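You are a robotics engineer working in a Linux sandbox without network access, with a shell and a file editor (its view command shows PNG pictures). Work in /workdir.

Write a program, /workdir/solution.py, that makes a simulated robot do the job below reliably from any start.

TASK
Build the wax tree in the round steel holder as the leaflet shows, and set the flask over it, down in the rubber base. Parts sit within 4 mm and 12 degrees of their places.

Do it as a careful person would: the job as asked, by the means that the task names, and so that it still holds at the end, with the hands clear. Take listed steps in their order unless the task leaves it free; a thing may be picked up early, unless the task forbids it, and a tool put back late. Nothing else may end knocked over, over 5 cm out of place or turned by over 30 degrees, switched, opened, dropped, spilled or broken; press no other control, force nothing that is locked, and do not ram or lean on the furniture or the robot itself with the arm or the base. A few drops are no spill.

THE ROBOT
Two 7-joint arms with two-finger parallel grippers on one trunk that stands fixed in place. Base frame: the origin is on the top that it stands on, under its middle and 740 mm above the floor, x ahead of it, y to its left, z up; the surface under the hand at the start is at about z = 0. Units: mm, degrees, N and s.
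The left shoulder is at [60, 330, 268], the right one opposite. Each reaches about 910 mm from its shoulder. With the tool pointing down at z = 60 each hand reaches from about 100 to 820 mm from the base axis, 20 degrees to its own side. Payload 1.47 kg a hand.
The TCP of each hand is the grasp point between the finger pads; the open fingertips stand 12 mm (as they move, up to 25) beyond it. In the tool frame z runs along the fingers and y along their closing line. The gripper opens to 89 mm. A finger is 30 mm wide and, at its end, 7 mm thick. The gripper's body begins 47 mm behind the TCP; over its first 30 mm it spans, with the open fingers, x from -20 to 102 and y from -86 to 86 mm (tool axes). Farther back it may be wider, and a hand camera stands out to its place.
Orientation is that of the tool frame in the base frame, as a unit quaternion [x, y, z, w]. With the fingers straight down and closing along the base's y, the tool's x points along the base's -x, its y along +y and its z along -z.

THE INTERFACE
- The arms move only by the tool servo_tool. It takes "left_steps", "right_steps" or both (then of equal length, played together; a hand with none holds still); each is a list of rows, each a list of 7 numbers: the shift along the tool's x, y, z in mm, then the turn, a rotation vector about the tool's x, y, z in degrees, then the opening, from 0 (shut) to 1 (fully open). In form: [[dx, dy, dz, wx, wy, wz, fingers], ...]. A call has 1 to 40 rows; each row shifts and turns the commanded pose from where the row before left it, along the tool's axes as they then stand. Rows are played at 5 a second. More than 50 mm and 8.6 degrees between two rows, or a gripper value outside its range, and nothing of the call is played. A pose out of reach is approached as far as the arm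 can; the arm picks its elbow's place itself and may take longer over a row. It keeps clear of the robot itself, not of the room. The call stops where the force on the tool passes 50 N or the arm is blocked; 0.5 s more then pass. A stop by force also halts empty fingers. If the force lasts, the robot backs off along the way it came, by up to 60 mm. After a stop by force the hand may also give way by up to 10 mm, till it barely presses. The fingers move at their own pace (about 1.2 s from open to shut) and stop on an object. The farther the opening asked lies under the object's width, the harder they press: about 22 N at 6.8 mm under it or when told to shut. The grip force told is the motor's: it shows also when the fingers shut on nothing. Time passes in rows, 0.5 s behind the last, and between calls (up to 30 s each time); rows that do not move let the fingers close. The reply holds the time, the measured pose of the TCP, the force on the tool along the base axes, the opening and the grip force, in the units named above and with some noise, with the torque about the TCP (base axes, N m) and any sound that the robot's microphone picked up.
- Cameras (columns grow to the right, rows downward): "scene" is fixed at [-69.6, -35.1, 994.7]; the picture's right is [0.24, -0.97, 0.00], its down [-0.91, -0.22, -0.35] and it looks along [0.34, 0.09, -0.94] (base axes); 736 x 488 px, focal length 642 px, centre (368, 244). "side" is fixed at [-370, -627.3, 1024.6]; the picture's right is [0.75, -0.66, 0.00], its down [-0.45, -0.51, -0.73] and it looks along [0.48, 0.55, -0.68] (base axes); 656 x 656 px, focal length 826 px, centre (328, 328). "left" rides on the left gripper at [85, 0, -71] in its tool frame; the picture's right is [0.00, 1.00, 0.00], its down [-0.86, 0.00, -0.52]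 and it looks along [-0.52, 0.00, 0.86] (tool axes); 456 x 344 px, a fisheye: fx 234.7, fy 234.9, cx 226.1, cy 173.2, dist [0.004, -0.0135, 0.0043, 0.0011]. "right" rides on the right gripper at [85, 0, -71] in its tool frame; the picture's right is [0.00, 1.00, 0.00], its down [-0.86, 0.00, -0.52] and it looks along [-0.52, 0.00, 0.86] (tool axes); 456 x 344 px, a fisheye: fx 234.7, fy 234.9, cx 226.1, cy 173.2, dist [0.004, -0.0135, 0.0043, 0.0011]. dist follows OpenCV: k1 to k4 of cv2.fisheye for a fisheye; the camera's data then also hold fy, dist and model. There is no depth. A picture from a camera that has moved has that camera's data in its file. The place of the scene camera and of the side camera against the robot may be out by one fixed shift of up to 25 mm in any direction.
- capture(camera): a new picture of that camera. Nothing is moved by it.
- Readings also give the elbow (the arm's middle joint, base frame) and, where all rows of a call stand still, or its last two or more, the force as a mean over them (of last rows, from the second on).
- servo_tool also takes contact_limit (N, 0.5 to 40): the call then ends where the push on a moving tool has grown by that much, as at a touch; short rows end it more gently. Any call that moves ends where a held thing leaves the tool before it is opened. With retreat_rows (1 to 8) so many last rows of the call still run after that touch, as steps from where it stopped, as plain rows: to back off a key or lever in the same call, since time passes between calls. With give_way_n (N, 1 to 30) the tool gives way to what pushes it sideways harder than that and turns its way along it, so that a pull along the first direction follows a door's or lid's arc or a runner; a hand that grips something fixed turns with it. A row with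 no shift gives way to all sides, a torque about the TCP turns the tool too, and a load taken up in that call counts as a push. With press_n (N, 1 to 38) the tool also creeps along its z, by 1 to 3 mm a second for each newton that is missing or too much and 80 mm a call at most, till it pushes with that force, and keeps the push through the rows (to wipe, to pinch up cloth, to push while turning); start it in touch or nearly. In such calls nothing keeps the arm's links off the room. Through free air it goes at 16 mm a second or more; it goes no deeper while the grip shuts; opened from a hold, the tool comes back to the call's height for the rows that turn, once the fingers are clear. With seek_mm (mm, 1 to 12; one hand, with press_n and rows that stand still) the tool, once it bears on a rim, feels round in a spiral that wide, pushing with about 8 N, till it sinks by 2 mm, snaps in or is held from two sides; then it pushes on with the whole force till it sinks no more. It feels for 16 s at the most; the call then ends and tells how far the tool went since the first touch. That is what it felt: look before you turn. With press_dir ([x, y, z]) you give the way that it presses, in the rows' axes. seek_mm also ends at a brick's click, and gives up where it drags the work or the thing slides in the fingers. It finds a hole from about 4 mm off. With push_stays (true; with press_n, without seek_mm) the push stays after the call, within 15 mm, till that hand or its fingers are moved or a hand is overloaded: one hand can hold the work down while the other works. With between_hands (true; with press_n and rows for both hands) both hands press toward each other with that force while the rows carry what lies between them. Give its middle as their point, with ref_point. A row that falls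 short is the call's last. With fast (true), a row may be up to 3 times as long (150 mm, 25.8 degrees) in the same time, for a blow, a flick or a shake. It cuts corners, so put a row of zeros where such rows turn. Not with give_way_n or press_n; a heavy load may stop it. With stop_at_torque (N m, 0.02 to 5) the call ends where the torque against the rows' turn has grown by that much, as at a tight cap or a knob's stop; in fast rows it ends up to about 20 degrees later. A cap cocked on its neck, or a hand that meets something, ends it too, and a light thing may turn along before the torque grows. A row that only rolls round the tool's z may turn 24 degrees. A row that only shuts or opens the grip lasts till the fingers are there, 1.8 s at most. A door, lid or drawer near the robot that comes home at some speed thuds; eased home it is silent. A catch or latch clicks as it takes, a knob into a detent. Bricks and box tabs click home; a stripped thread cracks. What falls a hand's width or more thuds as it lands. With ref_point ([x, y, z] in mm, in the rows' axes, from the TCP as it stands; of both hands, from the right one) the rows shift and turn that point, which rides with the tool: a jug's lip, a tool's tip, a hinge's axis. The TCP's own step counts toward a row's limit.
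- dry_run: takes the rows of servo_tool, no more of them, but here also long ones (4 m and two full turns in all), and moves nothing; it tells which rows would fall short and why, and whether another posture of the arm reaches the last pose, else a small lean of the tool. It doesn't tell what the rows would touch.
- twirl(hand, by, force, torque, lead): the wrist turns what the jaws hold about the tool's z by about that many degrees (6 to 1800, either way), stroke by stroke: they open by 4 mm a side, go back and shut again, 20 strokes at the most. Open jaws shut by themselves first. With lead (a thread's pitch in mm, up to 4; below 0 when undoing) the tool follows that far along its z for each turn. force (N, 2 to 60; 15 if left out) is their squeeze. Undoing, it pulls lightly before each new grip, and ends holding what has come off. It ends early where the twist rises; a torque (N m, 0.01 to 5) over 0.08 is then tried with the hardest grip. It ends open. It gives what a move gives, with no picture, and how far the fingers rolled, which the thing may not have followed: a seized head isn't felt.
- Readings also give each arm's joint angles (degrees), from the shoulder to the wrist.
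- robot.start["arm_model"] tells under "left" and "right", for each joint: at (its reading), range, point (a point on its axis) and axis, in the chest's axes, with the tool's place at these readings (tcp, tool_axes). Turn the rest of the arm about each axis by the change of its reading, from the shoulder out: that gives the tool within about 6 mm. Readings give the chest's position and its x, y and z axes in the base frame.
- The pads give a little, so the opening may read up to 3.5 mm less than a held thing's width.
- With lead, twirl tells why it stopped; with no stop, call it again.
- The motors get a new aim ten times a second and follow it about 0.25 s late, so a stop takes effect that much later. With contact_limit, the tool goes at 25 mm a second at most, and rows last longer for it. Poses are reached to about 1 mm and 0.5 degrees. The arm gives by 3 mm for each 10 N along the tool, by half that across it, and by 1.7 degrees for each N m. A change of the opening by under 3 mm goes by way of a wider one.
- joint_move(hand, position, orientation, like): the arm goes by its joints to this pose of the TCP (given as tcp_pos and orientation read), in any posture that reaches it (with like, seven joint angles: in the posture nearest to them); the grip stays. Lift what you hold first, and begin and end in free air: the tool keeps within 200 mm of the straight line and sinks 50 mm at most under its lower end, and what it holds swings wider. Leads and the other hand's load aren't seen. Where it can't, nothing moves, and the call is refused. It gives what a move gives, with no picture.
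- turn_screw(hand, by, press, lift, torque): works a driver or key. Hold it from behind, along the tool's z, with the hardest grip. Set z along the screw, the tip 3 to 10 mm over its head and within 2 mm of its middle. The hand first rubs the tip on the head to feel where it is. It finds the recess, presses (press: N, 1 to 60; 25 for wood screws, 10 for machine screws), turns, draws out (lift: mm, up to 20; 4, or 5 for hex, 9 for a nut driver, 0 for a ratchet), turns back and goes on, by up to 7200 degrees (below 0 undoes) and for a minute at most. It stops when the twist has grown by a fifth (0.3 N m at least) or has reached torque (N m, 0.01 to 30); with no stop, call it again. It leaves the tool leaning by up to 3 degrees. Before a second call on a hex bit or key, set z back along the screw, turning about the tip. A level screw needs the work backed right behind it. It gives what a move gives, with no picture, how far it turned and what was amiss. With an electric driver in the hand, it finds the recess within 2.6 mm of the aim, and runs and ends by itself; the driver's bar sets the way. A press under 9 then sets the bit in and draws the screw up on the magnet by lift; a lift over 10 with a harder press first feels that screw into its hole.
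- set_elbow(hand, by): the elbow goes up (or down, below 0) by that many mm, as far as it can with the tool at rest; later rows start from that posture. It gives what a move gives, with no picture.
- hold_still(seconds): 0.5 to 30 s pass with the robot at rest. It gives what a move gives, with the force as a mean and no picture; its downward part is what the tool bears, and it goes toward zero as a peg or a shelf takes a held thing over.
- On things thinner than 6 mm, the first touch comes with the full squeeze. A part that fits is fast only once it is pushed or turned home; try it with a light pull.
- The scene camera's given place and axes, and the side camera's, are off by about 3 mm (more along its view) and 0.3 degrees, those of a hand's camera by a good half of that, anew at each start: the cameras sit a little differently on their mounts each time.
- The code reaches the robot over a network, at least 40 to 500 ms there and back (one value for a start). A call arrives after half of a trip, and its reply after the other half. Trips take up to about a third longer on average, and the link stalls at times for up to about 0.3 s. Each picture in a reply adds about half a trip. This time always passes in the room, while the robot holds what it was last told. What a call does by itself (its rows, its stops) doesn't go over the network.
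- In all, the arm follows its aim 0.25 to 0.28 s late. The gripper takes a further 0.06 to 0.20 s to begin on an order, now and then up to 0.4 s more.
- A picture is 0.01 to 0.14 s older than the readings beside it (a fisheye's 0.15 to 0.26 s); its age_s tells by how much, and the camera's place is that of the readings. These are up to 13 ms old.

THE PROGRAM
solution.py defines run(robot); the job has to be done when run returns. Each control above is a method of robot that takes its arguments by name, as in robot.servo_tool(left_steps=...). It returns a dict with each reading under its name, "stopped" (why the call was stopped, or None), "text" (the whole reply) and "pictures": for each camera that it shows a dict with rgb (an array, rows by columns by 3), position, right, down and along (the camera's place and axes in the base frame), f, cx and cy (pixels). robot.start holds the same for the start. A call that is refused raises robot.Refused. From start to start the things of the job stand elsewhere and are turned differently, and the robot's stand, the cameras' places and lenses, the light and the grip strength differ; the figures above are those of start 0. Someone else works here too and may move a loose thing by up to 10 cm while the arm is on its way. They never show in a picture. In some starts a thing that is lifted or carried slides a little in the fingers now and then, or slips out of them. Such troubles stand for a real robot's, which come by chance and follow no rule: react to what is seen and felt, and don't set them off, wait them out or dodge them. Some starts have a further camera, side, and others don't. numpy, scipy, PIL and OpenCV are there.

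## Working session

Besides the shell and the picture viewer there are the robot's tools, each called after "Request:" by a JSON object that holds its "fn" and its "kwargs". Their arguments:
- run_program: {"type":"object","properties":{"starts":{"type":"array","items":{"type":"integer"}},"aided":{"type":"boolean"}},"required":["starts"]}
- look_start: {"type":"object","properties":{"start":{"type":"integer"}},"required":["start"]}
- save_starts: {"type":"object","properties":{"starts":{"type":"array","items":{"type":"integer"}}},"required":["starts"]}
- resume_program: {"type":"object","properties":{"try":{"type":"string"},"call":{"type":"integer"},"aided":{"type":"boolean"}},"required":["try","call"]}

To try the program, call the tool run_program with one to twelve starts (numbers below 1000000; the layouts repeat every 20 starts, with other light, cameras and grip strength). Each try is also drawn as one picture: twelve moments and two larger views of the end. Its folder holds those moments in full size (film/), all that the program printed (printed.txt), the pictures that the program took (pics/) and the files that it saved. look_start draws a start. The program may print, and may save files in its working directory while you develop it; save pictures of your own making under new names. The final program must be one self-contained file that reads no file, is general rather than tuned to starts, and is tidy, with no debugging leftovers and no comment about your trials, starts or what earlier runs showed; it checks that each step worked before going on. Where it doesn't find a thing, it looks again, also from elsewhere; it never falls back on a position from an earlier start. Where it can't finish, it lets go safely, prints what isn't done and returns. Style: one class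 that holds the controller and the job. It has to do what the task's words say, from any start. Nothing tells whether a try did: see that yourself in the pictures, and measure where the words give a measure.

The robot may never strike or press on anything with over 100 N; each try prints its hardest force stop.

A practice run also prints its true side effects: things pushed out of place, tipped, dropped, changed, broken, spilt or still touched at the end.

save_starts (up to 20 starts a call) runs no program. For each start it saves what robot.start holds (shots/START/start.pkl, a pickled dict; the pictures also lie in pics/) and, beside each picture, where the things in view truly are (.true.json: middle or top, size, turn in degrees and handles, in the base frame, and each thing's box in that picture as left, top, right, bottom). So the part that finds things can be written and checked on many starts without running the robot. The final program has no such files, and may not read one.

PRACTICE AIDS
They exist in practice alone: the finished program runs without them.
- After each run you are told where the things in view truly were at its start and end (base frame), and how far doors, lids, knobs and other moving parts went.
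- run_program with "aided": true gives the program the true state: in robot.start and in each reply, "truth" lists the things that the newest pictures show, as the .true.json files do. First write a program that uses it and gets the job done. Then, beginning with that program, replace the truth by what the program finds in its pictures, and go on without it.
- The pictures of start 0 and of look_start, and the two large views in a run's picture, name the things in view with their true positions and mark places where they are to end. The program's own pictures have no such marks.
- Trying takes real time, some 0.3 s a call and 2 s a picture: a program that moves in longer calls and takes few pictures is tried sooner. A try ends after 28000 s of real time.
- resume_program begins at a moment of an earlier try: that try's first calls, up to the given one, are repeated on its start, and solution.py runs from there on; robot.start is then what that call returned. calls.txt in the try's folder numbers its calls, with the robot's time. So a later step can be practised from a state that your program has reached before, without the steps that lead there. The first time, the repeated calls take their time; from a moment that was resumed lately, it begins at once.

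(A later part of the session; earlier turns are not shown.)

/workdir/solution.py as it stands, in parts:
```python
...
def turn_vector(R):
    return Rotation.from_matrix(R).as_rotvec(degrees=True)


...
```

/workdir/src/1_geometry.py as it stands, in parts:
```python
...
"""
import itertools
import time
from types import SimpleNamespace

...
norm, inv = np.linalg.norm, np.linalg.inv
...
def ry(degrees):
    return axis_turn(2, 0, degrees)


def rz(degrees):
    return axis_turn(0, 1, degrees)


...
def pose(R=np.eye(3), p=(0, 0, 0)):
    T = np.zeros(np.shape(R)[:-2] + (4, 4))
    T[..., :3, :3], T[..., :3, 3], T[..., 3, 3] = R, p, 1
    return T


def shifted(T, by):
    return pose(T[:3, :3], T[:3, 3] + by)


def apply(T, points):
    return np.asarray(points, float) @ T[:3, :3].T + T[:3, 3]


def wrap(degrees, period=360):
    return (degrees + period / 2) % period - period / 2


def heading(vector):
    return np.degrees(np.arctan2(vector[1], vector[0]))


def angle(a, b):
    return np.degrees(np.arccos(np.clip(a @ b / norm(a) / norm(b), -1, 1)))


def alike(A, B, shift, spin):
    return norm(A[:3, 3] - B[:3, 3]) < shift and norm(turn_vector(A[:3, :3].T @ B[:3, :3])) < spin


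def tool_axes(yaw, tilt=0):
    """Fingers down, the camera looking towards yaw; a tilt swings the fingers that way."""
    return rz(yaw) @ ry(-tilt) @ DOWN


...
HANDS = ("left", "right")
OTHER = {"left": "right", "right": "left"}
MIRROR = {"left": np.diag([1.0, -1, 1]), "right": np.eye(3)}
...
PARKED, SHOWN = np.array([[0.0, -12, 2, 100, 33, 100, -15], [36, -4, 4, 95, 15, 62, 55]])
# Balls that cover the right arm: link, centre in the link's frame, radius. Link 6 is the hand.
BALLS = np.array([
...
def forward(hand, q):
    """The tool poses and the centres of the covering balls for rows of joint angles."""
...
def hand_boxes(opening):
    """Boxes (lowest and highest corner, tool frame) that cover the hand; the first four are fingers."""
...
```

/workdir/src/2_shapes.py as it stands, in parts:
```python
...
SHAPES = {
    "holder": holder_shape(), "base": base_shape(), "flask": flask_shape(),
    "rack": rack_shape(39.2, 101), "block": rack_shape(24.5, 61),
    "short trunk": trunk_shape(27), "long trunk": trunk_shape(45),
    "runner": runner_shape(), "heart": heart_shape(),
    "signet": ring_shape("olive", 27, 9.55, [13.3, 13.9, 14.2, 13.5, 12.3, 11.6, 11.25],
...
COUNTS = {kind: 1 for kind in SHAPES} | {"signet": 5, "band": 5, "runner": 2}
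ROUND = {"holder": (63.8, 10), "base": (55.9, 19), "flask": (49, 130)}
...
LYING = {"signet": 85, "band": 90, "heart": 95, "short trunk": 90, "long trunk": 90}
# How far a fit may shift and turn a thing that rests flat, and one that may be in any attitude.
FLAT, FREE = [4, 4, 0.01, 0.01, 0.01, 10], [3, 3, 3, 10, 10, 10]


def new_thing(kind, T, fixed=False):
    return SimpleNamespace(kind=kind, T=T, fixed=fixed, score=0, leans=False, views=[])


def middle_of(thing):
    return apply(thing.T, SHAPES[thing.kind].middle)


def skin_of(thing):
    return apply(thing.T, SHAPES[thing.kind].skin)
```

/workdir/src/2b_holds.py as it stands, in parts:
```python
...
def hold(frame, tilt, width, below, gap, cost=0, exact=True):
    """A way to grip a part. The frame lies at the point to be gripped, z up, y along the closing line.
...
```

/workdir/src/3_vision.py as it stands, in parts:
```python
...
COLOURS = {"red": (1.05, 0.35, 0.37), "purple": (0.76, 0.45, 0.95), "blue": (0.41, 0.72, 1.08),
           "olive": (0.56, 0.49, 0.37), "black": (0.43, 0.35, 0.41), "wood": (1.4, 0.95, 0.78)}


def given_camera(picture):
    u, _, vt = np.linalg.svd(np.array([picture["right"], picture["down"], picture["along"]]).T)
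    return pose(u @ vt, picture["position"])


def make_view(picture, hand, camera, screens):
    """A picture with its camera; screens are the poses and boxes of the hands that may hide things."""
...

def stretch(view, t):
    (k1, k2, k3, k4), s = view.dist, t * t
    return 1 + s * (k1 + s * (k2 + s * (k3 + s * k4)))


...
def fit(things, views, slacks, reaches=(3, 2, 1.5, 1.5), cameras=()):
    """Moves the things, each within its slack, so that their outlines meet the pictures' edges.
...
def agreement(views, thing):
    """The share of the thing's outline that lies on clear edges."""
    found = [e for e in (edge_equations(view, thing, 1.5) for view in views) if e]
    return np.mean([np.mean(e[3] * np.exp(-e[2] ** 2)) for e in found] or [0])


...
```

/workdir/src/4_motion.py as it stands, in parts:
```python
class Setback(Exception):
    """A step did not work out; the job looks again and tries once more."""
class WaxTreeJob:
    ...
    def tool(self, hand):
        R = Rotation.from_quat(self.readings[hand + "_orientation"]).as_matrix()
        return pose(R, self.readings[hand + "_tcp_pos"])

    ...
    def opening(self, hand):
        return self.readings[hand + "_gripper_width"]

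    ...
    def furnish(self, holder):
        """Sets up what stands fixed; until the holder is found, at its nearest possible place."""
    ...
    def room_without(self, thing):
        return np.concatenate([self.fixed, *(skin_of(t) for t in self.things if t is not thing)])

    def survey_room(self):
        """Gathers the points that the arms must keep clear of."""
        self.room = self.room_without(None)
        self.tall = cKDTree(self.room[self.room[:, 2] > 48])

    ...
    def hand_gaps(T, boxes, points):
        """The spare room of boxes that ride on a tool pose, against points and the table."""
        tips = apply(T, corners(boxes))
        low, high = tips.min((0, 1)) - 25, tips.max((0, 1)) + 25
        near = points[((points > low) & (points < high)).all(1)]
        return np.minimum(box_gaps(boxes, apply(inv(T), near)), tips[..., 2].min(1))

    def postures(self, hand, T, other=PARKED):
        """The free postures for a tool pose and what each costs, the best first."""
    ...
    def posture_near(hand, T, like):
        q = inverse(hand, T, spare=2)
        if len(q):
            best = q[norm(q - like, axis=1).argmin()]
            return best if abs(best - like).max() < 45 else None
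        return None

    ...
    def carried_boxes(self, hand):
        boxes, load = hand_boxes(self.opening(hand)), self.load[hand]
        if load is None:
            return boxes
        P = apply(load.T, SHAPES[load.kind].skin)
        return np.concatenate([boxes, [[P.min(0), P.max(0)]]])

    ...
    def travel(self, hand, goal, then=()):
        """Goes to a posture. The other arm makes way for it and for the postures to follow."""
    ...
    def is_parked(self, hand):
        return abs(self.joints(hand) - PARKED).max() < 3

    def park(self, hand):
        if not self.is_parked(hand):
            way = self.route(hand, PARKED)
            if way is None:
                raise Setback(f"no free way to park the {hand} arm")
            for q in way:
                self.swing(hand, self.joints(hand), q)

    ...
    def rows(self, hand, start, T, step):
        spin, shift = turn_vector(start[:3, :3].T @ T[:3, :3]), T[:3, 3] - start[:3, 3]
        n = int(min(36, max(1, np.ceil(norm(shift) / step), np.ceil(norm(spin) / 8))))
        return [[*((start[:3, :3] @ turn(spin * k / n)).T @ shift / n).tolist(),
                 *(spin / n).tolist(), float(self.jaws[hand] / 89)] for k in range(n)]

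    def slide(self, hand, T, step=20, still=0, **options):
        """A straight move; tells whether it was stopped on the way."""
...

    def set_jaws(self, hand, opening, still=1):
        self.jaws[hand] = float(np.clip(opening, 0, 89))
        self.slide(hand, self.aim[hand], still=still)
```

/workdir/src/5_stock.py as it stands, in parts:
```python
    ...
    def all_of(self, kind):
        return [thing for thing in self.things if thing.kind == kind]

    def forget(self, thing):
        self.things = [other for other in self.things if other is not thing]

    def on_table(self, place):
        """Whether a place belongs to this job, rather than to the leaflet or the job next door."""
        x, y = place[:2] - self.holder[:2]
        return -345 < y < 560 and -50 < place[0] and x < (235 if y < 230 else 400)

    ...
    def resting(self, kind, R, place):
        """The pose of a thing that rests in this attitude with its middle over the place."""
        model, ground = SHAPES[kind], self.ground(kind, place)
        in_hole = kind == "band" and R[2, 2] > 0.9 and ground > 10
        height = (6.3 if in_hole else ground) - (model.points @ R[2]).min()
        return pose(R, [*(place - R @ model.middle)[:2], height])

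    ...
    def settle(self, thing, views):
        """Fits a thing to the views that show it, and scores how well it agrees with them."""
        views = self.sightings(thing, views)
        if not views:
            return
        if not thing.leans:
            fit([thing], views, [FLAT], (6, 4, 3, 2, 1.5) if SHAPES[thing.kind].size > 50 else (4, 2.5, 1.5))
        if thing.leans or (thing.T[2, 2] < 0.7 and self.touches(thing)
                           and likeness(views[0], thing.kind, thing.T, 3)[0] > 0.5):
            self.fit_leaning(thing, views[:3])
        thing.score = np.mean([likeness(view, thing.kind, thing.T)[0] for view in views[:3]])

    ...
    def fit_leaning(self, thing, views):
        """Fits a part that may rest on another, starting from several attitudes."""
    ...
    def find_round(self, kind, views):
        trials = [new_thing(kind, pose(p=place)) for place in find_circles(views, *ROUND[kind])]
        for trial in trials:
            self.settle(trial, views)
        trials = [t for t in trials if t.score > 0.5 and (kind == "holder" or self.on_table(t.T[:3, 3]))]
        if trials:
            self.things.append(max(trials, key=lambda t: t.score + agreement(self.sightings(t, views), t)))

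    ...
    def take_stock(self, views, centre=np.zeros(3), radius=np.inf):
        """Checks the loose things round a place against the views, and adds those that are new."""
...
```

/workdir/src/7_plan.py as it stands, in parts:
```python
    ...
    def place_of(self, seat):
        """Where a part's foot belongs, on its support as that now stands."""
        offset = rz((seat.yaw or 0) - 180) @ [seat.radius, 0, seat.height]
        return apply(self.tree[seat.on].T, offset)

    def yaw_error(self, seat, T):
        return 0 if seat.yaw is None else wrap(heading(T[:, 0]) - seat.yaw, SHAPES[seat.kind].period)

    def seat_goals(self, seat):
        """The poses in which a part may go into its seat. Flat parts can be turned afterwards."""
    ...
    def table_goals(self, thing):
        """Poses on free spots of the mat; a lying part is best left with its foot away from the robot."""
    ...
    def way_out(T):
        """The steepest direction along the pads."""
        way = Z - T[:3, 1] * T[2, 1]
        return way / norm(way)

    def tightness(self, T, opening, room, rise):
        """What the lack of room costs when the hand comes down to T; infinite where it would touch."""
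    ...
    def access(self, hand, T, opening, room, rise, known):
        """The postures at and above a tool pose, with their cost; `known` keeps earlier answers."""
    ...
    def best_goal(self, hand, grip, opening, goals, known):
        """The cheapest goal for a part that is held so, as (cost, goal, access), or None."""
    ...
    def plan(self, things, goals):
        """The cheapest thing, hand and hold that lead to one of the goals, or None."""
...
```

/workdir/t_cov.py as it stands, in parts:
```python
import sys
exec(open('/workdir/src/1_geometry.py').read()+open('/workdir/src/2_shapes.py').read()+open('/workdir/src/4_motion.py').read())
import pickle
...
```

```bash
cd /workdir; cat > src/6_look.py <<'EOF'
    # ------------------------------------------------------------ looking

    def view(self, hand):
        picture = self.robot.capture(camera=hand)["pictures"][hand]
        screens = [(self.tool(h), hand_boxes(self.opening(h))[:9 if h == hand else None]) for h in HANDS]
        return make_view(picture, hand, self.tool(hand) @ self.mount[hand], screens)

    def look(self, hand):
        self.readings = self.robot.hold_still(seconds=0.5)
        return self.view(hand)

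    def aimed(self, hand, point, distance, yaw, tilt, off=20):
        """The tool pose whose camera sees a point at this distance, `off` degrees from the fingers' way."""
        R = tool_axes(yaw, tilt)
        return pose(R, point - R @ (distance * ry(-off) @ Z + self.mount[hand][:3, 3]))

    def viewpoint(self, hand, T):
        """The best posture for a picture and its cost, which is infinite where there is none."""
        if self.hand_gaps(T, hand_boxes(89), self.room).min() > 15:
            for q, cost in zip(*self.postures(hand, T)):
                return q, cost
        return None, np.inf

    def look_from(self, hand, poses):
        """The views from those of the tool poses that the arm can reach."""
        views = []
        for T in poses:
            q = self.viewpoint(hand, T)[0]
            if q is not None:
                with contextlib.suppress(Setback):
                    self.travel(hand, q)
                    if self.jaws[hand] < 89:
                        self.set_jaws(hand, 89)
                    views.append(self.look(hand))
        return views

    def look_round(self, point, count, distance=180):
        """Views of a point from clearly different sides, by whichever hand gets there more easily."""
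        options, views, turned = [], [], self.random.uniform(0, 45)
        for hand, yaw, tilt in itertools.product(HANDS, np.arange(turned, 360, 45), (10, -15)):
            T = self.aimed(hand, point, distance, yaw, tilt)
            cost = self.viewpoint(hand, T)[1] + 40 * self.is_parked(hand) + 40 * (tilt < 0)
            options.append((cost, hand, T))
        for cost, hand, T in sorted(options, key=lambda option: option[0]):
            eye = (T @ self.mount[hand])[:3, 3]
            if cost < np.inf and len(views) < count and all(
                    angle(eye - point, view.camera[:3, 3] - point) > 33 for view in views):
                views += self.look_from(hand, [T])
        return views

    def overview(self, hand, stations):
        return self.look_from(hand, [self.aimed(hand, np.array(s[:3], float), 0, *s[3:]) for s in stations])

    def find_holder(self):
        views = []
        for hand, stations in itertools.product(("right", "left"), (slice(0, 2), slice(2, 5))):
            views += self.overview(hand, STATIONS[hand][stations])
            self.find_round("holder", views)
            if self.things:
                self.tree["holder"] = holder = self.things[0]
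                holder.fixed, self.holder = True, holder.T[:3, 3]
                self.things.append(new_thing("block", pose(p=self.holder + BLOCK_PLACE), fixed=True))
                self.furnish(self.holder)
                return views
        raise Setback("the holder is not to be seen")

    def calibrate(self, views):
        """Corrects the mounts of both cameras from views of the holder and the things near it."""
        holder = self.tree["holder"]
        near = [t for t in self.things if not t.fixed and not t.leans and t.score > 0.7
                and t.kind not in ("flask", "rack") and norm(middle_of(t) - self.holder) < 200]
        for things, reaches in (([holder], (5, 3, 2)), ([holder, *near], (3, 2, 1.5, 1.5))):
            for hand, change in fit(things, views, [FLAT] * len(things), reaches, HANDS).items():
                self.mount[hand] = self.mount[hand] @ change
        self.holder = holder.T[:3, 3]

    def survey(self):
        """Finds the holder and the parts, and calibrates the hands' cameras on them."""
        self.park("left")
        views = self.find_holder() + self.overview("right", STATIONS["right"][2:])
        views += self.overview("left", STATIONS["left"])
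        self.take_stock(views)
        self.floor, close = 60, []
        for hand, side in (("left", -1), ("right", 1)):
            close += self.look_from(hand, [
                self.aimed(hand, self.holder + 5 * Z, 185, side * yaw, tilt, off) for yaw, tilt, off in
                ((-90, -20, 20), (-90, 25, 15), (180, 0, 15), (90, -20, 20), (90, 25, 15))])
        self.calibrate(close)
        self.take_stock(close, self.holder, 130)
        self.search()

    def missing(self):
        held = [load.kind for load in self.load.values() if load]
        return [kind for kind, count in COUNTS.items()
                if kind != "rack" and len(self.all_of(kind)) + held.count(kind) < count]

    def search(self, *places):
        """Looks for what is missing: round the given places and the holder, then all over the mat."""
        for place in (*places, self.holder + 20 * Z):
            if self.missing():
                self.take_stock(self.look_round(place, 3, 230), place, 250)
        for y, x in itertools.product((20, 200, 380, 500, -160, -300), (420, 260, 110)):
            if self.missing():
                place = np.array([x, y, 0.0])
                self.take_stock(self.look_round(place, 1, 260), place, 250)

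    def examine(self, thing):
        """Finds a thing anew from close by, from several sides."""
        place = middle_of(thing)
        views = self.look_round(place, 3, 150 + SHAPES[thing.kind].size * 2)
        self.forget(thing)
        self.take_stock(views, place, 60)
        for other in self.things:
            if other.leans and norm(middle_of(other) - place) < 40:
                other.views = views

    def refit(self, name, view):
        """Follows a part of the tree that has shifted or turned a little, with the rings on it."""
        part = self.tree[name]
        before = part.T
        fit([part], [view], [SEATED], (3, 2, 1.5))
        for seat in SEATS:
            if seat.on == name and seat.radius and seat.name in self.tree:
                ring = self.tree[seat.name]
                ring.T = part.T @ inv(before) @ ring.T
        self.survey_room()

    def gauge(self, hand, views):
        """Fits the held part to the views; tells how far its foot lies from where it was believed."""
        load, back = self.load[hand], inv(self.tool(hand))
        views = [seen_from(view, back) for view in views]
        trial = new_thing(load.kind, load.T)
        fit([trial], views, [HELD], (4, 3, 2, 1.5, 1.5))
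        moved = norm(trial.T[:3, 3] - load.T[:3, 3])
        load.score = agreement(views, trial)
        if len(views) > 1:
            load.T = trial.T
        return moved

    def show(self, hand):
        """Measures the grip with both cameras."""
        self.park(OTHER[hand])
        self.travel(hand, SHOWN)
        self.gauge(hand, [self.look(hand), self.view(OTHER[hand])])

EOF
cat > src/8_handle.py <<'EOF'
    # ------------------------------------------------------------ handling

    def check_reach(self, hand, T):
        """Asks the robot whether it would follow a straight move."""
        reply = self.robot.dry_run(**{hand + "_steps": self.rows(hand, self.aim[hand], T, 10)})
        if "fall short" in reply["text"]:
            self.failed.append((hand, T))
            raise Setback(f"the {hand} arm cannot reach down there")

    def rise(self, hand, by=55):
        T = self.aim[hand]
        self.slide(hand, shifted(T, by * self.way_out(T)), step=10)

    def close_on(self, move):
        """Comes down on a thing from above it, and grips it."""
        hand, thing, grasp = move.hand, move.thing, move.hold
        T = thing.T @ inv(grasp.grip)
        way = self.way_out(T)
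        if self.tightness(T, grasp.opening, self.room_without(thing), 55) == np.inf:
            raise Setback(f"there is no room to grip the {thing.kind}")
        self.check_reach(hand, T)
        self.set_jaws(hand, grasp.opening, still=0)
        touched = self.steer(hand, shifted(T, 20 * way), grasp.contact) or self.slide(
            hand, shifted(self.aim[hand], (T[2, 3] - self.tool(hand)[2, 3]) * way), step=3, contact_limit=3)
        if self.tool(hand)[2, 3] - T[2, 3] < 2:
            if touched:
                self.rise(hand, 0.5)
            self.set_jaws(hand, 0)
            if abs(self.opening(hand) - grasp.width) < 2:
                off = inv(self.tool(hand)) @ thing.T - grasp.grip
                return shifted(grasp.grip, off[:3, 3] * [1, 0, 1])
            self.set_jaws(hand, grasp.opening)
        self.failed.append((hand, T))
        self.rise(hand)
        raise Setback(f"the {thing.kind} was not gripped")

    def pick(self, move):
        hand, thing = move.hand, move.thing
        self.travel(hand, move.way.above, [move.way.at])
        before = thing.T
        self.take_stock([self.look(hand)], middle_of(thing), 130)
        if not any(thing is t for t in self.things) or not alike(before, thing.T, 8, 15):
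            raise Setback(f"the {thing.kind} has moved")
        load = new_thing(thing.kind, self.close_on(move))
        load.hold, load.width, load.aside = move.hold, self.opening(hand), move.goal.seat is None
        load.misses, load.unsure = 0, thing.kind not in ROUND and thing.kind != "runner"
        self.load[hand] = load
        self.forget(thing)
        self.survey_room()
        self.rise(hand)
        self.check_held(hand)

    def check_held(self, hand):
        if self.opening(hand) < max(0.4 * self.load[hand].width, 1):
            raise Setback(f"the {self.load[hand].kind} slipped out")

    def foot(self, hand):
        return (self.tool(hand) @ self.load[hand].T)[:3, 3]

    def let_go(self, hand):
        load = self.load[hand]
        thing = new_thing(load.kind, self.tool(hand) @ load.T)
        self.set_jaws(hand, load.hold.opening)
        self.load[hand] = None
        self.things.append(thing)
        self.rise(hand)
        return thing

    def deliver(self, hand, seat):
        """Takes the held part to its seat or, where that cannot be, to a free spot."""
        load, best = self.load[hand], None
        if not load.aside and load.misses < 3:
            if load.unsure:
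                self.show(hand)
                load.unsure = False
            best = self.best_goal(hand, load.T, load.hold.opening, self.seat_goals(seat), {})
        best = best or self.best_goal(hand, load.T, load.hold.opening, self.table_goals(load), {})
        if best is None:
            raise Setback(f"there is no place for the {load.kind}")
        _, goal, way = best
        self.travel(hand, way.above, [way.at])
        self.check_held(hand)
        if goal.seat is None:
            self.set_down(hand, goal.T)
        else:
            self.insert(hand, seat, goal.T[:3, :3])

    def set_down(self, hand, goal):
        T = shifted(goal @ inv(self.load[hand].T), -3 * Z)
        self.check_reach(hand, T)
        self.slide(hand, shifted(T, 15 * Z), step=10, contact_limit=3) or self.slide(hand, T, step=2, contact_limit=2.5)
        self.check_held(hand)
        thing = self.let_go(hand)
        thing.T = self.resting(thing.kind, goal[:3, :3], middle_of(thing))
        self.take_stock([self.look(hand)], middle_of(thing), 60)

    def insert(self, hand, seat, R):
        """Lowers the held part into its seat, feeling for the rim and the bottom, and lets go."""
        load = self.load[hand]
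        view = self.look(hand)
        self.gauge(hand, [view])
        if load.kind not in ROUND:
            self.refit(seat.on, behind(view, self.tool(hand), self.carried_boxes(hand)[-1:]))
        place = self.place_of(seat)
        T = pose(R, place) @ inv(load.T)
        self.check_reach(hand, T)
        touched = self.steer(hand, shifted(T, (seat.depth + 3) * Z), load.T[:3, 3])
        for force in () if touched else (3, 5, 8, seat.push, seat.push):
            left = self.foot(hand)[2] - place[2]
            if left < 0.8 or (force > 8 and left > seat.depth - 0.3):
                break
            self.slide(hand, shifted(self.aim[hand], -(left + 1 + 0.3 * force) * Z), step=1.5, contact_limit=force)
            self.check_held(hand)
        if self.foot(hand)[2] - place[2] > 1.5:
            load.misses, load.unsure = load.misses + 1, load.kind not in ROUND
            self.rise(hand, 140 if load.kind == "flask" else 55)
            raise Setback(f"the {seat.name} did not go in")
        self.tree[seat.name] = part = self.let_go(hand)
        part.fixed, part.T = True, pose(rz(heading(part.T[:, 0])), place)
        if seat.yaw is not None and abs(self.yaw_error(seat, part.T)) < 30:
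            part.T = pose(rz(seat.yaw + self.yaw_error(seat, part.T)), place)
        self.inspect(hand, seat)

    def inspect(self, hand, seat):
        """Checks that the part stands in its seat, after the hand has left it."""
        view = self.look(hand)
        self.refit(seat.on if seat.radius else seat.name, view)

    def is_askew(self, seat):
        off = abs(self.yaw_error(seat, self.tree[seat.name].T))
        if seat.radius:
            return off > 5 or abs(wrap(heading(self.tree[seat.on].T[:, 0]) - 180)) > 3
        return off > (2.5 if seat.kind == "runner" else 5)

    def square_up(self, seat):
        """Turns a part in its seat; a ring takes its runner along to the right bearing."""
        part = self.tree[seat.name]
        support = self.tree[seat.on]
        R = rz(heading(part.T[:, 0]) - self.yaw_error(seat, part.T))
        place = support.T[:3, 3] + rz(seat.yaw) @ [seat.radius, 0, seat.height]
        move = self.plan_turn(part, pose(R, place))
        if move is None:
            raise Setback(f"the {seat.name} cannot be turned")
        hand = move.hand
        self.travel(hand, move.way.above, [move.way.at])
        self.refit(seat.on if seat.radius else seat.name, self.look(hand))
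        grip = self.close_on(move)
        self.slide(hand, shifted(pose(R, place) @ inv(grip), 0.3 * Z), step=2, contact_limit=8)
        turned = self.tool(hand) @ grip
        self.set_jaws(hand, move.hold.opening)
        self.rise(hand)
        if seat.radius:
            support.T = pose(rz(180 + heading(turned[:3, 3] - support.T[:3, 3]) - seat.yaw), support.T[:3, 3])
        part.T = pose(rz(heading(turned[:, 0])), self.place_of(seat))
        self.inspect(hand, seat)

EOF
cat > src/9_job.py <<'EOF'
    # ------------------------------------------------------------ the job

    def loose(self, kind=None):
        return [t for t in self.things if not t.fixed and t.kind != "rack" and kind in (None, t.kind)]

    def strays(self, seat):
        """What lies in the holder or close against it, and has to go before the base comes."""
        return [t for t in self.loose() if seat.kind == "base" and t.kind not in ROUND
                and norm((skin_of(t) - self.holder)[:, :2], axis=1).min() < (72 if t.T[2, 2] < 0.7 else 62)]

    def fetch(self, seat):
        """Picks up a part for the seat, or one that first has to be put elsewhere."""
        strays = self.strays(seat)
        parts = strays or self.loose(seat.kind)
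        if not parts:
            self.search()
            if not self.loose(seat.kind):
                raise Setback(f"no {seat.kind} is to be seen")
            return
        for part in parts:
            if part.leans and not part.views:
                self.examine(part)
                return
        move = None if strays else self.plan(parts, self.seat_goals(seat))
        for part in parts:
            move = move or self.plan([part], self.table_goals(part))
        if move is None:
            self.examine(parts[self.random.integers(len(parts))])
            raise Setback(f"there is no way to grip the {parts[0].kind}")
        self.pick(move)

    def advance(self, seat):
        """Takes the next step towards filling a seat; tells whether it is filled."""
        holding = [hand for hand in HANDS if self.load[hand]]
        if holding:
            self.deliver(holding[0], seat)
        elif seat.name not in self.tree:
            self.fetch(seat)
        elif self.is_askew(seat):
            self.square_up(seat)
        else:
            return True
        return False

    def recover(self):
        """After a setback: notes what has slipped out, and looks for it."""
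        self.readings = self.robot.hold_still(seconds=0.5)
        for hand in HANDS:
            if self.load[hand] and self.opening(hand) < max(0.4 * self.load[hand].width, 1):
                place = self.foot(hand) * [1, 1, 0]
                self.load[hand] = None
                self.rise(hand, 40)
                self.search(place)

    def fill(self, seat):
        trouble = "it would not stay in place"
        for _ in range(24):
            try:
                if self.advance(seat):
                    return
            except Setback as setback:
                trouble = setback
                self.recover()
        raise Setback(trouble)

    def work(self):
        try:
            self.survey()
            for seat in SEATS:
                self.fill(seat)
        except Setback as setback:
            print(f"Stopped: {setback}. Not done:", ", ".join(s.name for s in SEATS if s.name not in self.tree))
        for hand in HANDS:
            with contextlib.suppress(Setback):
                self.park(hand)


def run(robot):
    WaxTreeJob(robot).work()
EOF
python - <<'EOF'
p='src/1_geometry.py';s=open(p).read()
s=s.replace("import itertools\nimport time\n","import contextlib\nimport itertools\n")
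open(p,'w').write(s)
p='src/2_shapes.py';s=open(p).read()
s=s.replace('''# How far a fit may shift and turn a thing that rests flat, and one that may be in any attitude.
FLAT, FREE = [4, 4, 0.01, 0.01, 0.01, 10], [3, 3, 3, 10, 10, 10]
''','''# How far a fit may shift and turn a thing: at rest, in any attitude, in the tree, between the pads.
FLAT, FREE = [4, 4, 0.01, 0.01, 0.01, 10], [3, 3, 3, 10, 10, 10]
SEATED, HELD = [1, 1, 0.01, 0.01, 0.01, 6], [2, 0.5, 2, 3, 6, 3]
# Where the small wooden block is screwed down, from the holder.
BLOCK_PLACE = np.array([55.2, 164.8, 0])
''')
open(p,'w').write(s)
p='src/3_vision.py';s=open(p).read()
s=s.replace('''def stretch(''','''def seen_from(view, T):
    """The same view in the frame to which T leads."""
    screens = [(T @ S, boxes) for S, boxes in view.screens]
    return SimpleNamespace(**vars(view) | {"camera": T @ view.camera, "screens": screens})


def behind(view, T, boxes):
    """The same view without what these boxes hide."""
    return SimpleNamespace(**vars(view) | {"screens": [*view.screens, (T, boxes)], "open": None})


def stretch(''')
s=s.replace('''def given_camera(''','''# Places of the cameras for an overview of the mat, with the hand's yaw and tilt.
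STATIONS = {"right": [(370, -20, 330, 180, -10), (440, -70, 270, 180, -15), (440, -260, 270, 150, -15),
                      (290, -270, 270, 180, 0), (230, -130, 270, 180, 5)],
            "left": [(230, 110, 270, 180, 5), (300, 300, 270, 180, 5), (340, 400, 270, -140, -10),
                     (440, 320, 270, -170, -15), (440, 120, 270, 180, -15), (400, 200, 400, -150, -10)]}


def given_camera(''').replace('"wood": (1.4, 0.95, 0.78)}\n\n\n#','"wood": (1.4, 0.95, 0.78)}\n#')
open(p,'w').write(s)
p='src/4_motion.py';s=open(p).read()
s=s.replace('''    def set_jaws(''','''    def steer(self, hand, T, point):
        """A careful straight move that brings a point of the tool frame exactly to its place."""
        if self.slide(hand, T, step=10, contact_limit=4):
            return True
        for _ in range(3):
            error = apply(T, point) - apply(self.tool(hand), point)
            if norm(error[:2]) > 0.35:
                self.slide(hand, shifted(self.aim[hand], error * [1, 1, 0]))
        return False

    def set_jaws(''')
s=s.rstrip('\n')+'\n'
open(p,'w').write(s)
p='src/7_plan.py';s=open(p).read()
s+='''    def plan_turn(self, part, goal):
        """The cheapest hand and hold that turn a part in its seat without a change of posture, or None."""
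        room, known, moves = self.room_without(part), {}, []
        for grasp, hand in itertools.product(HOLDS[part.kind], HANDS):
            start, end = part.T @ inv(grasp.grip), goal @ inv(grasp.grip)
            way = start[2, 2] < -0.99 and self.access(hand, start, grasp.opening, room, 55, known)
            if way:
                turned = way.at - wrap(heading(goal[:, 0]) - heading(part.T[:, 0])) * MIRROR[OTHER[hand]][1, 1] * -np.eye(7)[6]
                q = self.posture_near(hand, end, turned)
                if q is not None and abs(q[6]) < 165:
                    cost = way.cost + 40 * self.is_parked(hand) + 0.3 * abs(q[6])
                    moves.append(SimpleNamespace(thing=part, hand=hand, hold=grasp, way=way, cost=cost))
        return min(moves, key=lambda move: move.cost, default=None)

'''
open(p,'w').write(s)
p='src/5_stock.py';s=open(p).read()
s=s.replace('''        return -345 < y < 560 and -50 < place[0] and x < (235 if y < 230 else 400)''','''        robot = min(norm(place[:2] - foot) - radius for *foot, radius in FOOTPRINTS)
        return robot > 0 and -345 < y < 560 and -50 < place[0] and x < (235 if y < 230 else 400)''')
s=s.replace("self.fit_leaning(thing, views[:3])","self.fit_leaning(thing, views[:3] + thing.views)")
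open(p,'w').write(s)
p='src/1_geometry.py';s=open(p).read()
s=s.replace('''# Balls that cover''','''FOOTPRINTS = [(0, 0, 60), (60, 330, 70), (60, -330, 70)]
# Balls that cover''')
open(p,'w').write(s)
EOF
cat > t12.py <<'EOF'
exec(open('/workdir/data.py').read())
q=np.array([36,-4,4,140,15,40,20.])
for h in HANDS:
    a=forward(h,q)[0][0];b=forward(h,q+10*np.eye(7)[6])[0][0];print(h,heading(b[:,0])-heading(a[:,0]),a[:3,2])
EOF
python t12.py
```

```text
left 9.839311945626868 [-0.04 -0.18 -0.98]
right -9.839311945626868 [-0.04  0.18 -0.98]
```

```bash
cd /workdir; df -h . | tail -1; ls runs/010_start0/pics | head -6; ls runs/010_start0/pics | wc -l; du -sh runs/010_start0/pics; python - <<'EOF'
import pickle,cv2,numpy as np,glob
o=pickle.load(open('runs/010_start0/cap0004.pkl','rb'))
for f in sorted(glob.glob('runs/010_start0/pics/*right.png'))[:3]:
    print(f,np.abs(cv2.imread(f)[...,::-1].astype(int)-o['pictures']['right']['rgb']).max())
EOF
cat runs/010_start0/printed.txt | head
```

```text
/dev/vda        252G  2.1G   80G   3% /
000_left.json
000_left.png
000_right.json
000_right.png
000_scene.json
000_scene.png
54
5.9M	runs/010_start0/pics
runs/010_start0/pics/000_right.png 243
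runs/010_start0/pics/005_right.png 0
runs/010_start0/pics/009_right.png 221
```

```bash
cd /workdir; python - <<'EOF'
p='src/7_plan.py';s=open(p).read()
s=s.replace('''                turned = way.at - wrap(heading(goal[:, 0]) - heading(part.T[:, 0])) * MIRROR[OTHER[hand]][1, 1] * -np.eye(7)[6]
                q = self.posture_near(hand, end, turned)
''','''                roll = wrap(heading(part.T[:, 0]) - heading(goal[:, 0])) * MIRROR[hand][1, 1]
                q = self.posture_near(hand, end, way.at + roll * np.eye(7)[6])
''')
open(p,'w').write(s)
EOF
cat > dev_head.py <<'EOF'

import pickle,builtins,traceback,base64,time as _time,copy as _copy
np.set_printoptions(precision=1,suppress=True,linewidth=220)
_log=open('log.txt','w')
def log(*a): builtins.print(*a,file=_log,flush=True)
class Tap:
    """development only: logs every call and keeps the pictures with the truth"""
    def __init__(s,r): s._r=r;s.Refused=r.Refused;s.start=r.start;s.n=0;s.t=0;s.truth=None;s.extra=None
    def __getattr__(s,name):
        def call(**kw):
            try: o=getattr(s._r,name)(**kw)
            except s.Refused as e: log('   !REFUSED',name,e);raise
            s.n+=1;s.t=o.get('time_s',s.t)
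            if name=='capture':
                t=o.get('truth');s.truth=t['things'] if isinstance(t,dict) else t
                pickle.dump(dict(o,truth=s.truth,extra=s.extra() if s.extra else None),open('cap%04d.pkl'%s.n,'wb'))
                log('   #%d capture'%s.n,kw['camera'])
            elif name=='dry_run':
                if 'short' in o['text']: log('   !dry',o['text'][:300])
            elif name!='hold_still':
                h=kw.get('hand') or ('left' if 'left_steps' in kw else 'right')
                snd=[l for l in o['text'].split('\n') if 'sound' in l or 'heard' in l or 'short' in l]
                st=o['stopped'] or '';st='TOUCH' if 'as much as was asked' in st else st[:160]
                log('   #%d %.0fs %s %s'%(s.n,s.t,name[:5],h[0]),np.array(o[h+'_tcp_pos']),'F',np.array(o[h+'_wrist_force']),'w',o[h+'_gripper_width'],np.array(o[h+'_joint angles']).round().astype(int) if name[0]=='j' else 'L%s'%kw.get('contact_limit',''),st,snd or '')
            return o
        return call
def _bare(t):
    return None if t is None else SimpleNamespace(**{**vars(t),'views':[]})
def _state(j):
    th=[_bare(t) for t in j.things];ix={id(t):k for k,t in enumerate(j.things)}
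    return dict(things=th,tree={n:th[ix[id(t)]] for n,t in j.tree.items() if id(t) in ix},load={h:_bare(l) for h,l in j.load.items()},aim=j.aim,jaws=j.jaws,mount=j.mount,holder=j.holder,floor=j.floor,failed=j.failed,readings={k:v for k,v in j.readings.items() if k not in('pictures','truth')})
def _d(t): return '%s%s y%.0f t%.0f s%.2f%s'%(t.kind,middle_of(t).round(1),heading(t.T[:,0]),angle(t.T[:3,2],Z),t.score,'L'*t.leans)
def _hook(name,before=None,after=None):
    f=getattr(WaxTreeJob,name)
    def g(j,*a,**k):
        c=before(j,*a) if before else None
        r=f(j,*a,**k)
        if after: after(j,r,c,*a)
        return r
    setattr(WaxTreeJob,name,g)
_adv=WaxTreeJob.advance
def _advance(j,seat):
    pickle.dump(_state(j),open('state%04d.pkl'%j.robot.n,'wb'))
    try: return _adv(j,seat)
    except Setback as e: log('SETBACK #%d'%j.robot.n,seat.name,e);raise
WaxTreeJob.advance=_advance
_hook('fill',lambda j,s:log('== %s #%d %.0fs'%(s.name,j.robot.n,j.robot.t)))
_hook('survey',None,lambda j,r,c:log('SURVEY missing',j.missing(),'\n  '+'\n  '.join(_d(t) for t in j.things)))
_hook('calibrate',lambda j,v:dict(j.mount),lambda j,r,c,v:log('CALIB',[(h,(inv(c[h])@j.mount[h])[:3,3].round(2),turn_vector((inv(c[h])@j.mount[h])[:3,:3]).round(2)) for h in HANDS],j.holder))
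_hook('pick',lambda j,m:log('PICK #%d'%j.robot.n,m.hand,_d(m.thing),'tilt %.0f cost %.0f'%(angle((m.thing.T@inv(m.hold.grip))[:3,2],-Z),m.way.cost),'exact' if m.hold.exact else 'wall','aside' if m.goal.seat is None else ''),lambda j,r,c,m:log(' got w %.1f (%.1f)'%(j.load[m.hand].width,m.hold.width),_d(m.thing)))
def _g(j,r,c,h,v):
    l=j.load[h];log(' GAUGE #%d'%j.robot.n,len(v),l.kind,'moved %.2f agree %.2f'%(r,l.score),'dfoot',(l.T-c)[:3,3].round(1),'drot',turn_vector(l.T[:3,:3]@c[:3,:3].T).round(1))
_hook('gauge',lambda j,h,v:j.load[h].T,_g)
_hook('refit',lambda j,n,v:j.tree[n].T,lambda j,r,c,n,v:log(' REFIT #%d'%j.robot.n,n,(j.tree[n].T-c)[:2,3].round(1),'yaw %.1f -> %.1f'%(heading(c[:,0]),heading(j.tree[n].T[:,0])),'agree %.2f'%agreement([v],j.tree[n])))
_hook('insert',lambda j,h,s,R:log(' INSERT #%d'%j.robot.n,s.name,h,'yaw %.0f'%heading(R[:,0]),'lean %.0f'%angle(j.tool(h)[:3,2],-Z)))
_hook('let_go',lambda j,h:log(' LETGO foot',j.foot(h),*[(s.name,(j.foot(h)-j.place_of(s)).round(1)) for s in SEATS if s.name not in j.tree and not j.load[h].aside][:1]))
_hook('square_up',lambda j,s:log(' TURN #%d'%j.robot.n,s.name,'%.1f'%j.yaw_error(s,j.tree[s.name].T)))
_hook('search',lambda j,*p:j.missing() and log('SEARCH #%d'%j.robot.n,j.missing(),*p),lambda j,r,c,*p:j.missing() and log(' still missing',j.missing()))
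_hook('examine',lambda j,t:log('EXAMINE #%d'%j.robot.n,_d(t)),lambda j,r,c,t:log('  ->',[_d(u) for u in j.things if norm(middle_of(u)-middle_of(t))<30]))
def _ts(j,r,c,*a):
    now={id(t) for t in j.things};was={id(t) for t in c}
    if len(was)>2:
        for t in c:
            if id(t) not in now: log(' -lost #%d'%j.robot.n,_d(t))
        for t in j.things:
            if id(t) not in was: log(' +new #%d'%j.robot.n,_d(t))
_hook('take_stock',lambda j,*a:list(j.things),_ts)
STATE=None;UNTIL=None
def run(robot):
    r=Tap(robot)
    if STATE:
        n,st=STATE;st=pickle.loads(base64.b64decode(st));r.n=n
        r.start=dict(st['readings'],pictures={h:dict(right=X,down=Y,along=Z,position=0*X) for h in HANDS})
    j=WaxTreeJob(r);r.extra=lambda:_state(j)
    if STATE:
        vars(j).update(st);j.furnish(j.holder);j.survey=lambda:None
    if UNTIL: del SEATS[UNTIL:]
    try: j.work()
    except Exception: log('CRASH',traceback.format_exc());builtins.print('CRASH')
    log('END %.0fs #%d'%(r.t,r.n),'cpu %.0f'%_time.process_time())
EOF
cat > mk.py <<'EOF'
import sys,glob,base64,os
a=sys.argv[1:]
s=''.join(open(f).read() for f in sorted(glob.glob('/workdir/src/*.py')))
if a[:1]!=['final']:
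    s+=open('/workdir/dev_head.py').read()
    for x in a:
        if x.endswith('.pkl'): s+='STATE=(%d,%r)\n'%(int(x[-8:-4]),base64.b64encode(open(x,'rb').read()))
        elif x.isdigit(): s+='UNTIL=%s\n'%x
        elif x.endswith('.py'): s+=open(x).read()
open('/workdir/solution.py','w').write(s);compile(s,'solution.py','exec');print(len(s.split('\n')),'lines')
EOF
ls src; python mk.py; python -m pyflakes solution.py 2>/dev/null | head
```

```text
1_geometry.py
2_shapes.py
2b_holds.py
3_vision.py
4_motion.py
5_stock.py
6_look.py
7_plan.py
8_handle.py
9_job.py
1658 lines
```

Request:
{"fn": "run_program", "kwargs": {"starts": [14,1,0,17], "aided": true}}

```text
start 14: the program ran to its end; ended at 139 s after 86 calls; force stops 0; side effects: wt foot is still touched; picture: runs/011_start14/film.png
truly, at the start (base frame, mm): rubber sprue base middle [492.0, -322.0, 10.0], turned 8.0 degrees; short wax trunk middle [127.0, -74.0, 14.0], turned -51.0 degrees; wax runner middle [442.0, -164.0, 9.0], turned 82.0 degrees; green signet pattern middle [210.0, 43.0, 4.0], turned 4.0 degrees; green signet pattern middle [251.0, 7.0, 4.0], turned 133.0 degrees; green signet pattern middle [172.0, -175.0, 4.0], turned 21.0 degrees; green signet pattern middle [459.0, 43.0, 4.0], turned 60.0 degrees; green signet pattern middle [502.0, -104.0, 4.0], turned -109.0 degrees; long wax trunk middle [448.0, 183.0, 23.0], turned -72.0 degrees; wax runner middle [262.0, -254.0, 9.0], turned -170.0 degrees; blue band pattern middle [299.0, 265.0, 25.0], turned 8.0 degrees; blue band pattern middle [305.0, 225.0, 25.0], turned 8.0 degrees; blue band pattern middle [310.0, 186.0, 25.0], turned 8.0 degrees; blue band pattern middle [316.0, 146.0, 25.0], turned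 8.0 degrees; blue band pattern middle [322.0, 107.0, 25.0], turned 8.0 degrees; purple heart pattern middle [172.0, 92.0, 18.0], turned 25.0 degrees
truly, at the end (base frame, mm): rubber sprue base middle [337.0, -70.0, 14.0], turned 7.0 degrees; short wax trunk middle [127.0, -74.0, 14.0], turned -51.0 degrees; wax runner middle [442.0, -164.0, 9.0], turned 82.0 degrees; green signet pattern middle [210.0, 43.0, 4.0], turned 4.0 degrees; green signet pattern middle [251.0, 7.0, 4.0], turned 133.0 degrees; green signet pattern middle [172.0, -175.0, 4.0], turned 21.0 degrees; green signet pattern middle [459.0, 43.0, 4.0], turned 60.0 degrees; green signet pattern middle [502.0, -104.0, 4.0], turned -109.0 degrees; long wax trunk middle [448.0, 183.0, 23.0], turned -72.0 degrees; wax runner middle [262.0, -254.0, 9.0], turned -170.0 degrees; blue band pattern middle [299.0, 265.0, 25.0], turned 8.0 degrees; blue band pattern middle [305.0, 225.0, 25.0], turned 8.0 degrees; blue band pattern middle [310.0, 186.0, 25.0], turned 8.0 degrees; blue band pattern middle [316.0, 146.0, 25.0], turned 8.0 degrees; blue band pattern middle [322.0, 107.0, 25.0], turned 8.0 degrees; purple heart pattern middle [172.0, 92.0, 18.0], turned 25.0 degrees
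CRASH

start 1: the program ran to its end; ended at 215 s after 132 calls; force stops 0; side effects: wt foot is still touched; picture: runs/011_start1/film.png
truly, at the start (base frame, mm): rubber sprue base middle [326.0, -284.0, 10.0], turned -69.0 degrees; short wax trunk middle [239.0, 10.0, 14.0], turned -5.0 degrees; wax runner middle [144.0, -160.0, 9.0], turned -134.0 degrees; green signet pattern middle [368.0, 243.0, 4.0], turned 104.0 degrees; green signet pattern middle [473.0, 197.0, 4.0], turned -148.0 degrees; green signet pattern middle [157.0, 126.0, 4.0], turned 162.0 degrees; green signet pattern middle [447.0, 74.0, 4.0], turned 40.0 degrees; green signet pattern middle [398.0, -142.0, 4.0], turned -26.0 degrees; long wax trunk middle [356.0, -78.0, 27.0], turned -89.0 degrees; wax runner middle [156.0, -23.0, 9.0], turned -105.0 degrees; blue band pattern middle [290.0, 218.0, 25.0], turned -8.0 degrees; blue band pattern middle [284.0, 179.0, 25.0], turned -8.0 degrees; blue band pattern middle [278.0, 139.0, 25.0], turned -8.0 degrees; blue band pattern middle [272.0, 100.0, 25.0], turned -8.0 degrees; blue band pattern middle [266.0, 60.0, 25.0], turned -8.0 degrees; purple heart pattern middle [461.0, -136.0, 18.0], turned 121.0 degrees
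truly, at the end (base frame, mm): rubber sprue base middle [337.0, -70.0, 14.0], turned -69.0 degrees; short wax trunk middle [239.0, 10.0, 14.0], turned -5.0 degrees; wax runner middle [144.0, -160.0, 9.0], turned -134.0 degrees; green signet pattern middle [368.0, 243.0, 4.0], turned 104.0 degrees; green signet pattern middle [473.0, 197.0, 4.0], turned -148.0 degrees; green signet pattern middle [157.0, 126.0, 4.0], turned 162.0 degrees; green signet pattern middle [447.0, 74.0, 4.0], turned 40.0 degrees; green signet pattern middle [398.0, -142.0, 4.0], turned -26.0 degrees; long wax trunk middle [250.0, -180.0, 23.0], turned -81.0 degrees; wax runner middle [156.0, -23.0, 9.0], turned -105.0 degrees; blue band pattern middle [290.0, 218.0, 25.0], turned -8.0 degrees; blue band pattern middle [284.0, 179.0, 25.0], turned -8.0 degrees; blue band pattern middle [278.0, 139.0, 25.0], turned -8.0 degrees; blue band pattern middle [272.0, 100.0, 25.0], turned -8.0 degrees; blue band pattern middle [266.0, 60.0, 25.0], turned -8.0 degrees; purple heart pattern middle [461.0, -136.0, 18.0], turned 121.0 degrees
CRASH

start 0: the program ran to its end; ended at 267 s after 165 calls; force stops 0; side effects: wt foot is still touched; picture: runs/011_start0/film.png
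truly, at the start (base frame, mm): rubber sprue base middle [404.0, -260.0, 10.0], turned -164.0 degrees; short wax trunk middle [214.0, -45.0, 14.0], turned -148.0 degrees; wax runner middle [462.0, -31.0, 9.0], turned 81.0 degrees; green signet pattern middle [168.0, 325.0, 4.0], turned 110.0 degrees; green signet pattern middle [354.0, 339.0, 4.0], turned -20.0 degrees; green signet pattern middle [322.0, 253.0, 4.0], turned 27.0 degrees; green signet pattern middle [377.0, -53.0, 8.0], turned 16.0 degrees; green signet pattern middle [302.0, 71.0, 4.0], turned -19.0 degrees; long wax trunk middle [255.0, -149.0, 23.0], turned -2.0 degrees; wax runner middle [273.0, -306.0, 9.0], turned 119.0 degrees; blue band pattern middle [231.0, 224.0, 25.0], turned -6.0 degrees; blue band pattern middle [227.0, 185.0, 25.0], turned -6.0 degrees; blue band pattern middle [223.0, 145.0, 25.0], turned -6.0 degrees; blue band pattern middle [218.0, 105.0, 25.0], turned -6.0 degrees; blue band pattern middle [214.0, 65.0, 25.0], turned -6.0 degrees; purple heart pattern middle [320.0, -87.0, 22.0], turned 112.0 degrees
truly, at the end (base frame, mm): rubber sprue base middle [338.0, -70.0, 14.0], turned -163.0 degrees; short wax trunk middle [214.0, -45.0, 14.0], turned -148.0 degrees; wax runner middle [462.0, -31.0, 9.0], turned 81.0 degrees; green signet pattern middle [168.0, 325.0, 4.0], turned 110.0 degrees; green signet pattern middle [354.0, 339.0, 4.0], turned -20.0 degrees; green signet pattern middle [322.0, 253.0, 4.0], turned 27.0 degrees; green signet pattern middle [212.0, -210.0, 4.0], turned -89.0 degrees; green signet pattern middle [302.0, 71.0, 4.0], turned -19.0 degrees; long wax trunk middle [255.0, -149.0, 23.0], turned -2.0 degrees; wax runner middle [273.0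, -306.0, 9.0], turned 119.0 degrees; blue band pattern middle [231.0, 224.0, 25.0], turned -6.0 degrees; blue band pattern middle [227.0, 185.0, 25.0], turned -6.0 degrees; blue band pattern middle [223.0, 145.0, 25.0], turned -6.0 degrees; blue band pattern middle [218.0, 105.0, 25.0], turned -6.0 degrees; blue band pattern middle [214.0, 65.0, 25.0], turned -6.0 degrees; purple heart pattern middle [191.0, -121.0, 18.0], turned 90.0 degrees
CRASH

start 17: the program ran to its end; ended at 161 s after 119 calls; force stops 0; side effects: wt foot is still touched; picture: runs/011_start17/film.png
truly, at the start (base frame, mm): rubber sprue base middle [495.0, -221.0, 10.0], turned 83.0 degrees; short wax trunk middle [172.0, 170.0, 14.0], turned 97.0 degrees; wax runner middle [288.0, -231.0, 9.0], turned -70.0 degrees; green signet pattern middle [481.0, 155.0, 4.0], turned -55.0 degrees; green signet pattern middle [189.0, 104.0, 4.0], turned -16.0 degrees; green signet pattern middle [166.0, 304.0, 4.0], turned 26.0 degrees; green signet pattern middle [312.0, -17.0, 13.0], turned -5.0 degrees; green signet pattern middle [200.0, -176.0, 4.0], turned -136.0 degrees; long wax trunk middle [249.0, 6.0, 23.0], turned -71.0 degrees; wax runner middle [180.0, -34.0, 9.0], turned 157.0 degrees; blue band pattern middle [312.0, 231.0, 25.0], turned 2.0 degrees; blue band pattern middle [313.0, 191.0, 25.0], turned 2.0 degrees; blue band pattern middle [315.0, 151.0, 25.0], turned 2.0 degrees; blue band pattern middle [316.0, 111.0, 25.0], turned 2.0 degrees; blue band pattern middle [318.0, 71.0, 25.0], turned 2.0 degrees; purple heart pattern middle [290.0, 329.0, 18.0], turned -155.0 degrees
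truly, at the end (base frame, mm): rubber sprue base middle [337.0, -70.0, 14.0], turned 82.0 degrees; short wax trunk middle [172.0, 170.0, 14.0], turned 97.0 degrees; wax runner middle [288.0, -231.0, 9.0], turned -70.0 degrees; green signet pattern middle [481.0, 155.0, 4.0], turned -55.0 degrees; green signet pattern middle [189.0, 104.0, 4.0], turned -16.0 degrees; green signet pattern middle [166.0, 304.0, 4.0], turned 26.0 degrees; green signet pattern middle [392.0, -285.0, 4.0], turned -90.0 degrees; green signet pattern middle [200.0, -176.0, 4.0], turned -136.0 degrees; long wax trunk middle [249.0, 6.0, 23.0], turned -71.0 degrees; wax runner middle [180.0, -34.0, 9.0], turned 157.0 degrees; blue band pattern middle [312.0, 231.0, 25.0], turned 2.0 degrees; blue band pattern middle [313.0, 191.0, 25.0], turned 2.0 degrees; blue band pattern middle [315.0, 151.0, 25.0], turned 2.0 degrees; blue band pattern middle [316.0, 111.0, 25.0], turned 2.0 degrees; blue band pattern middle [318.0, 71.0, 25.0], turned 2.0 degrees; purple heart pattern middle [290.0, 329.0, 18.0], turned -155.0 degrees
CRASH
```

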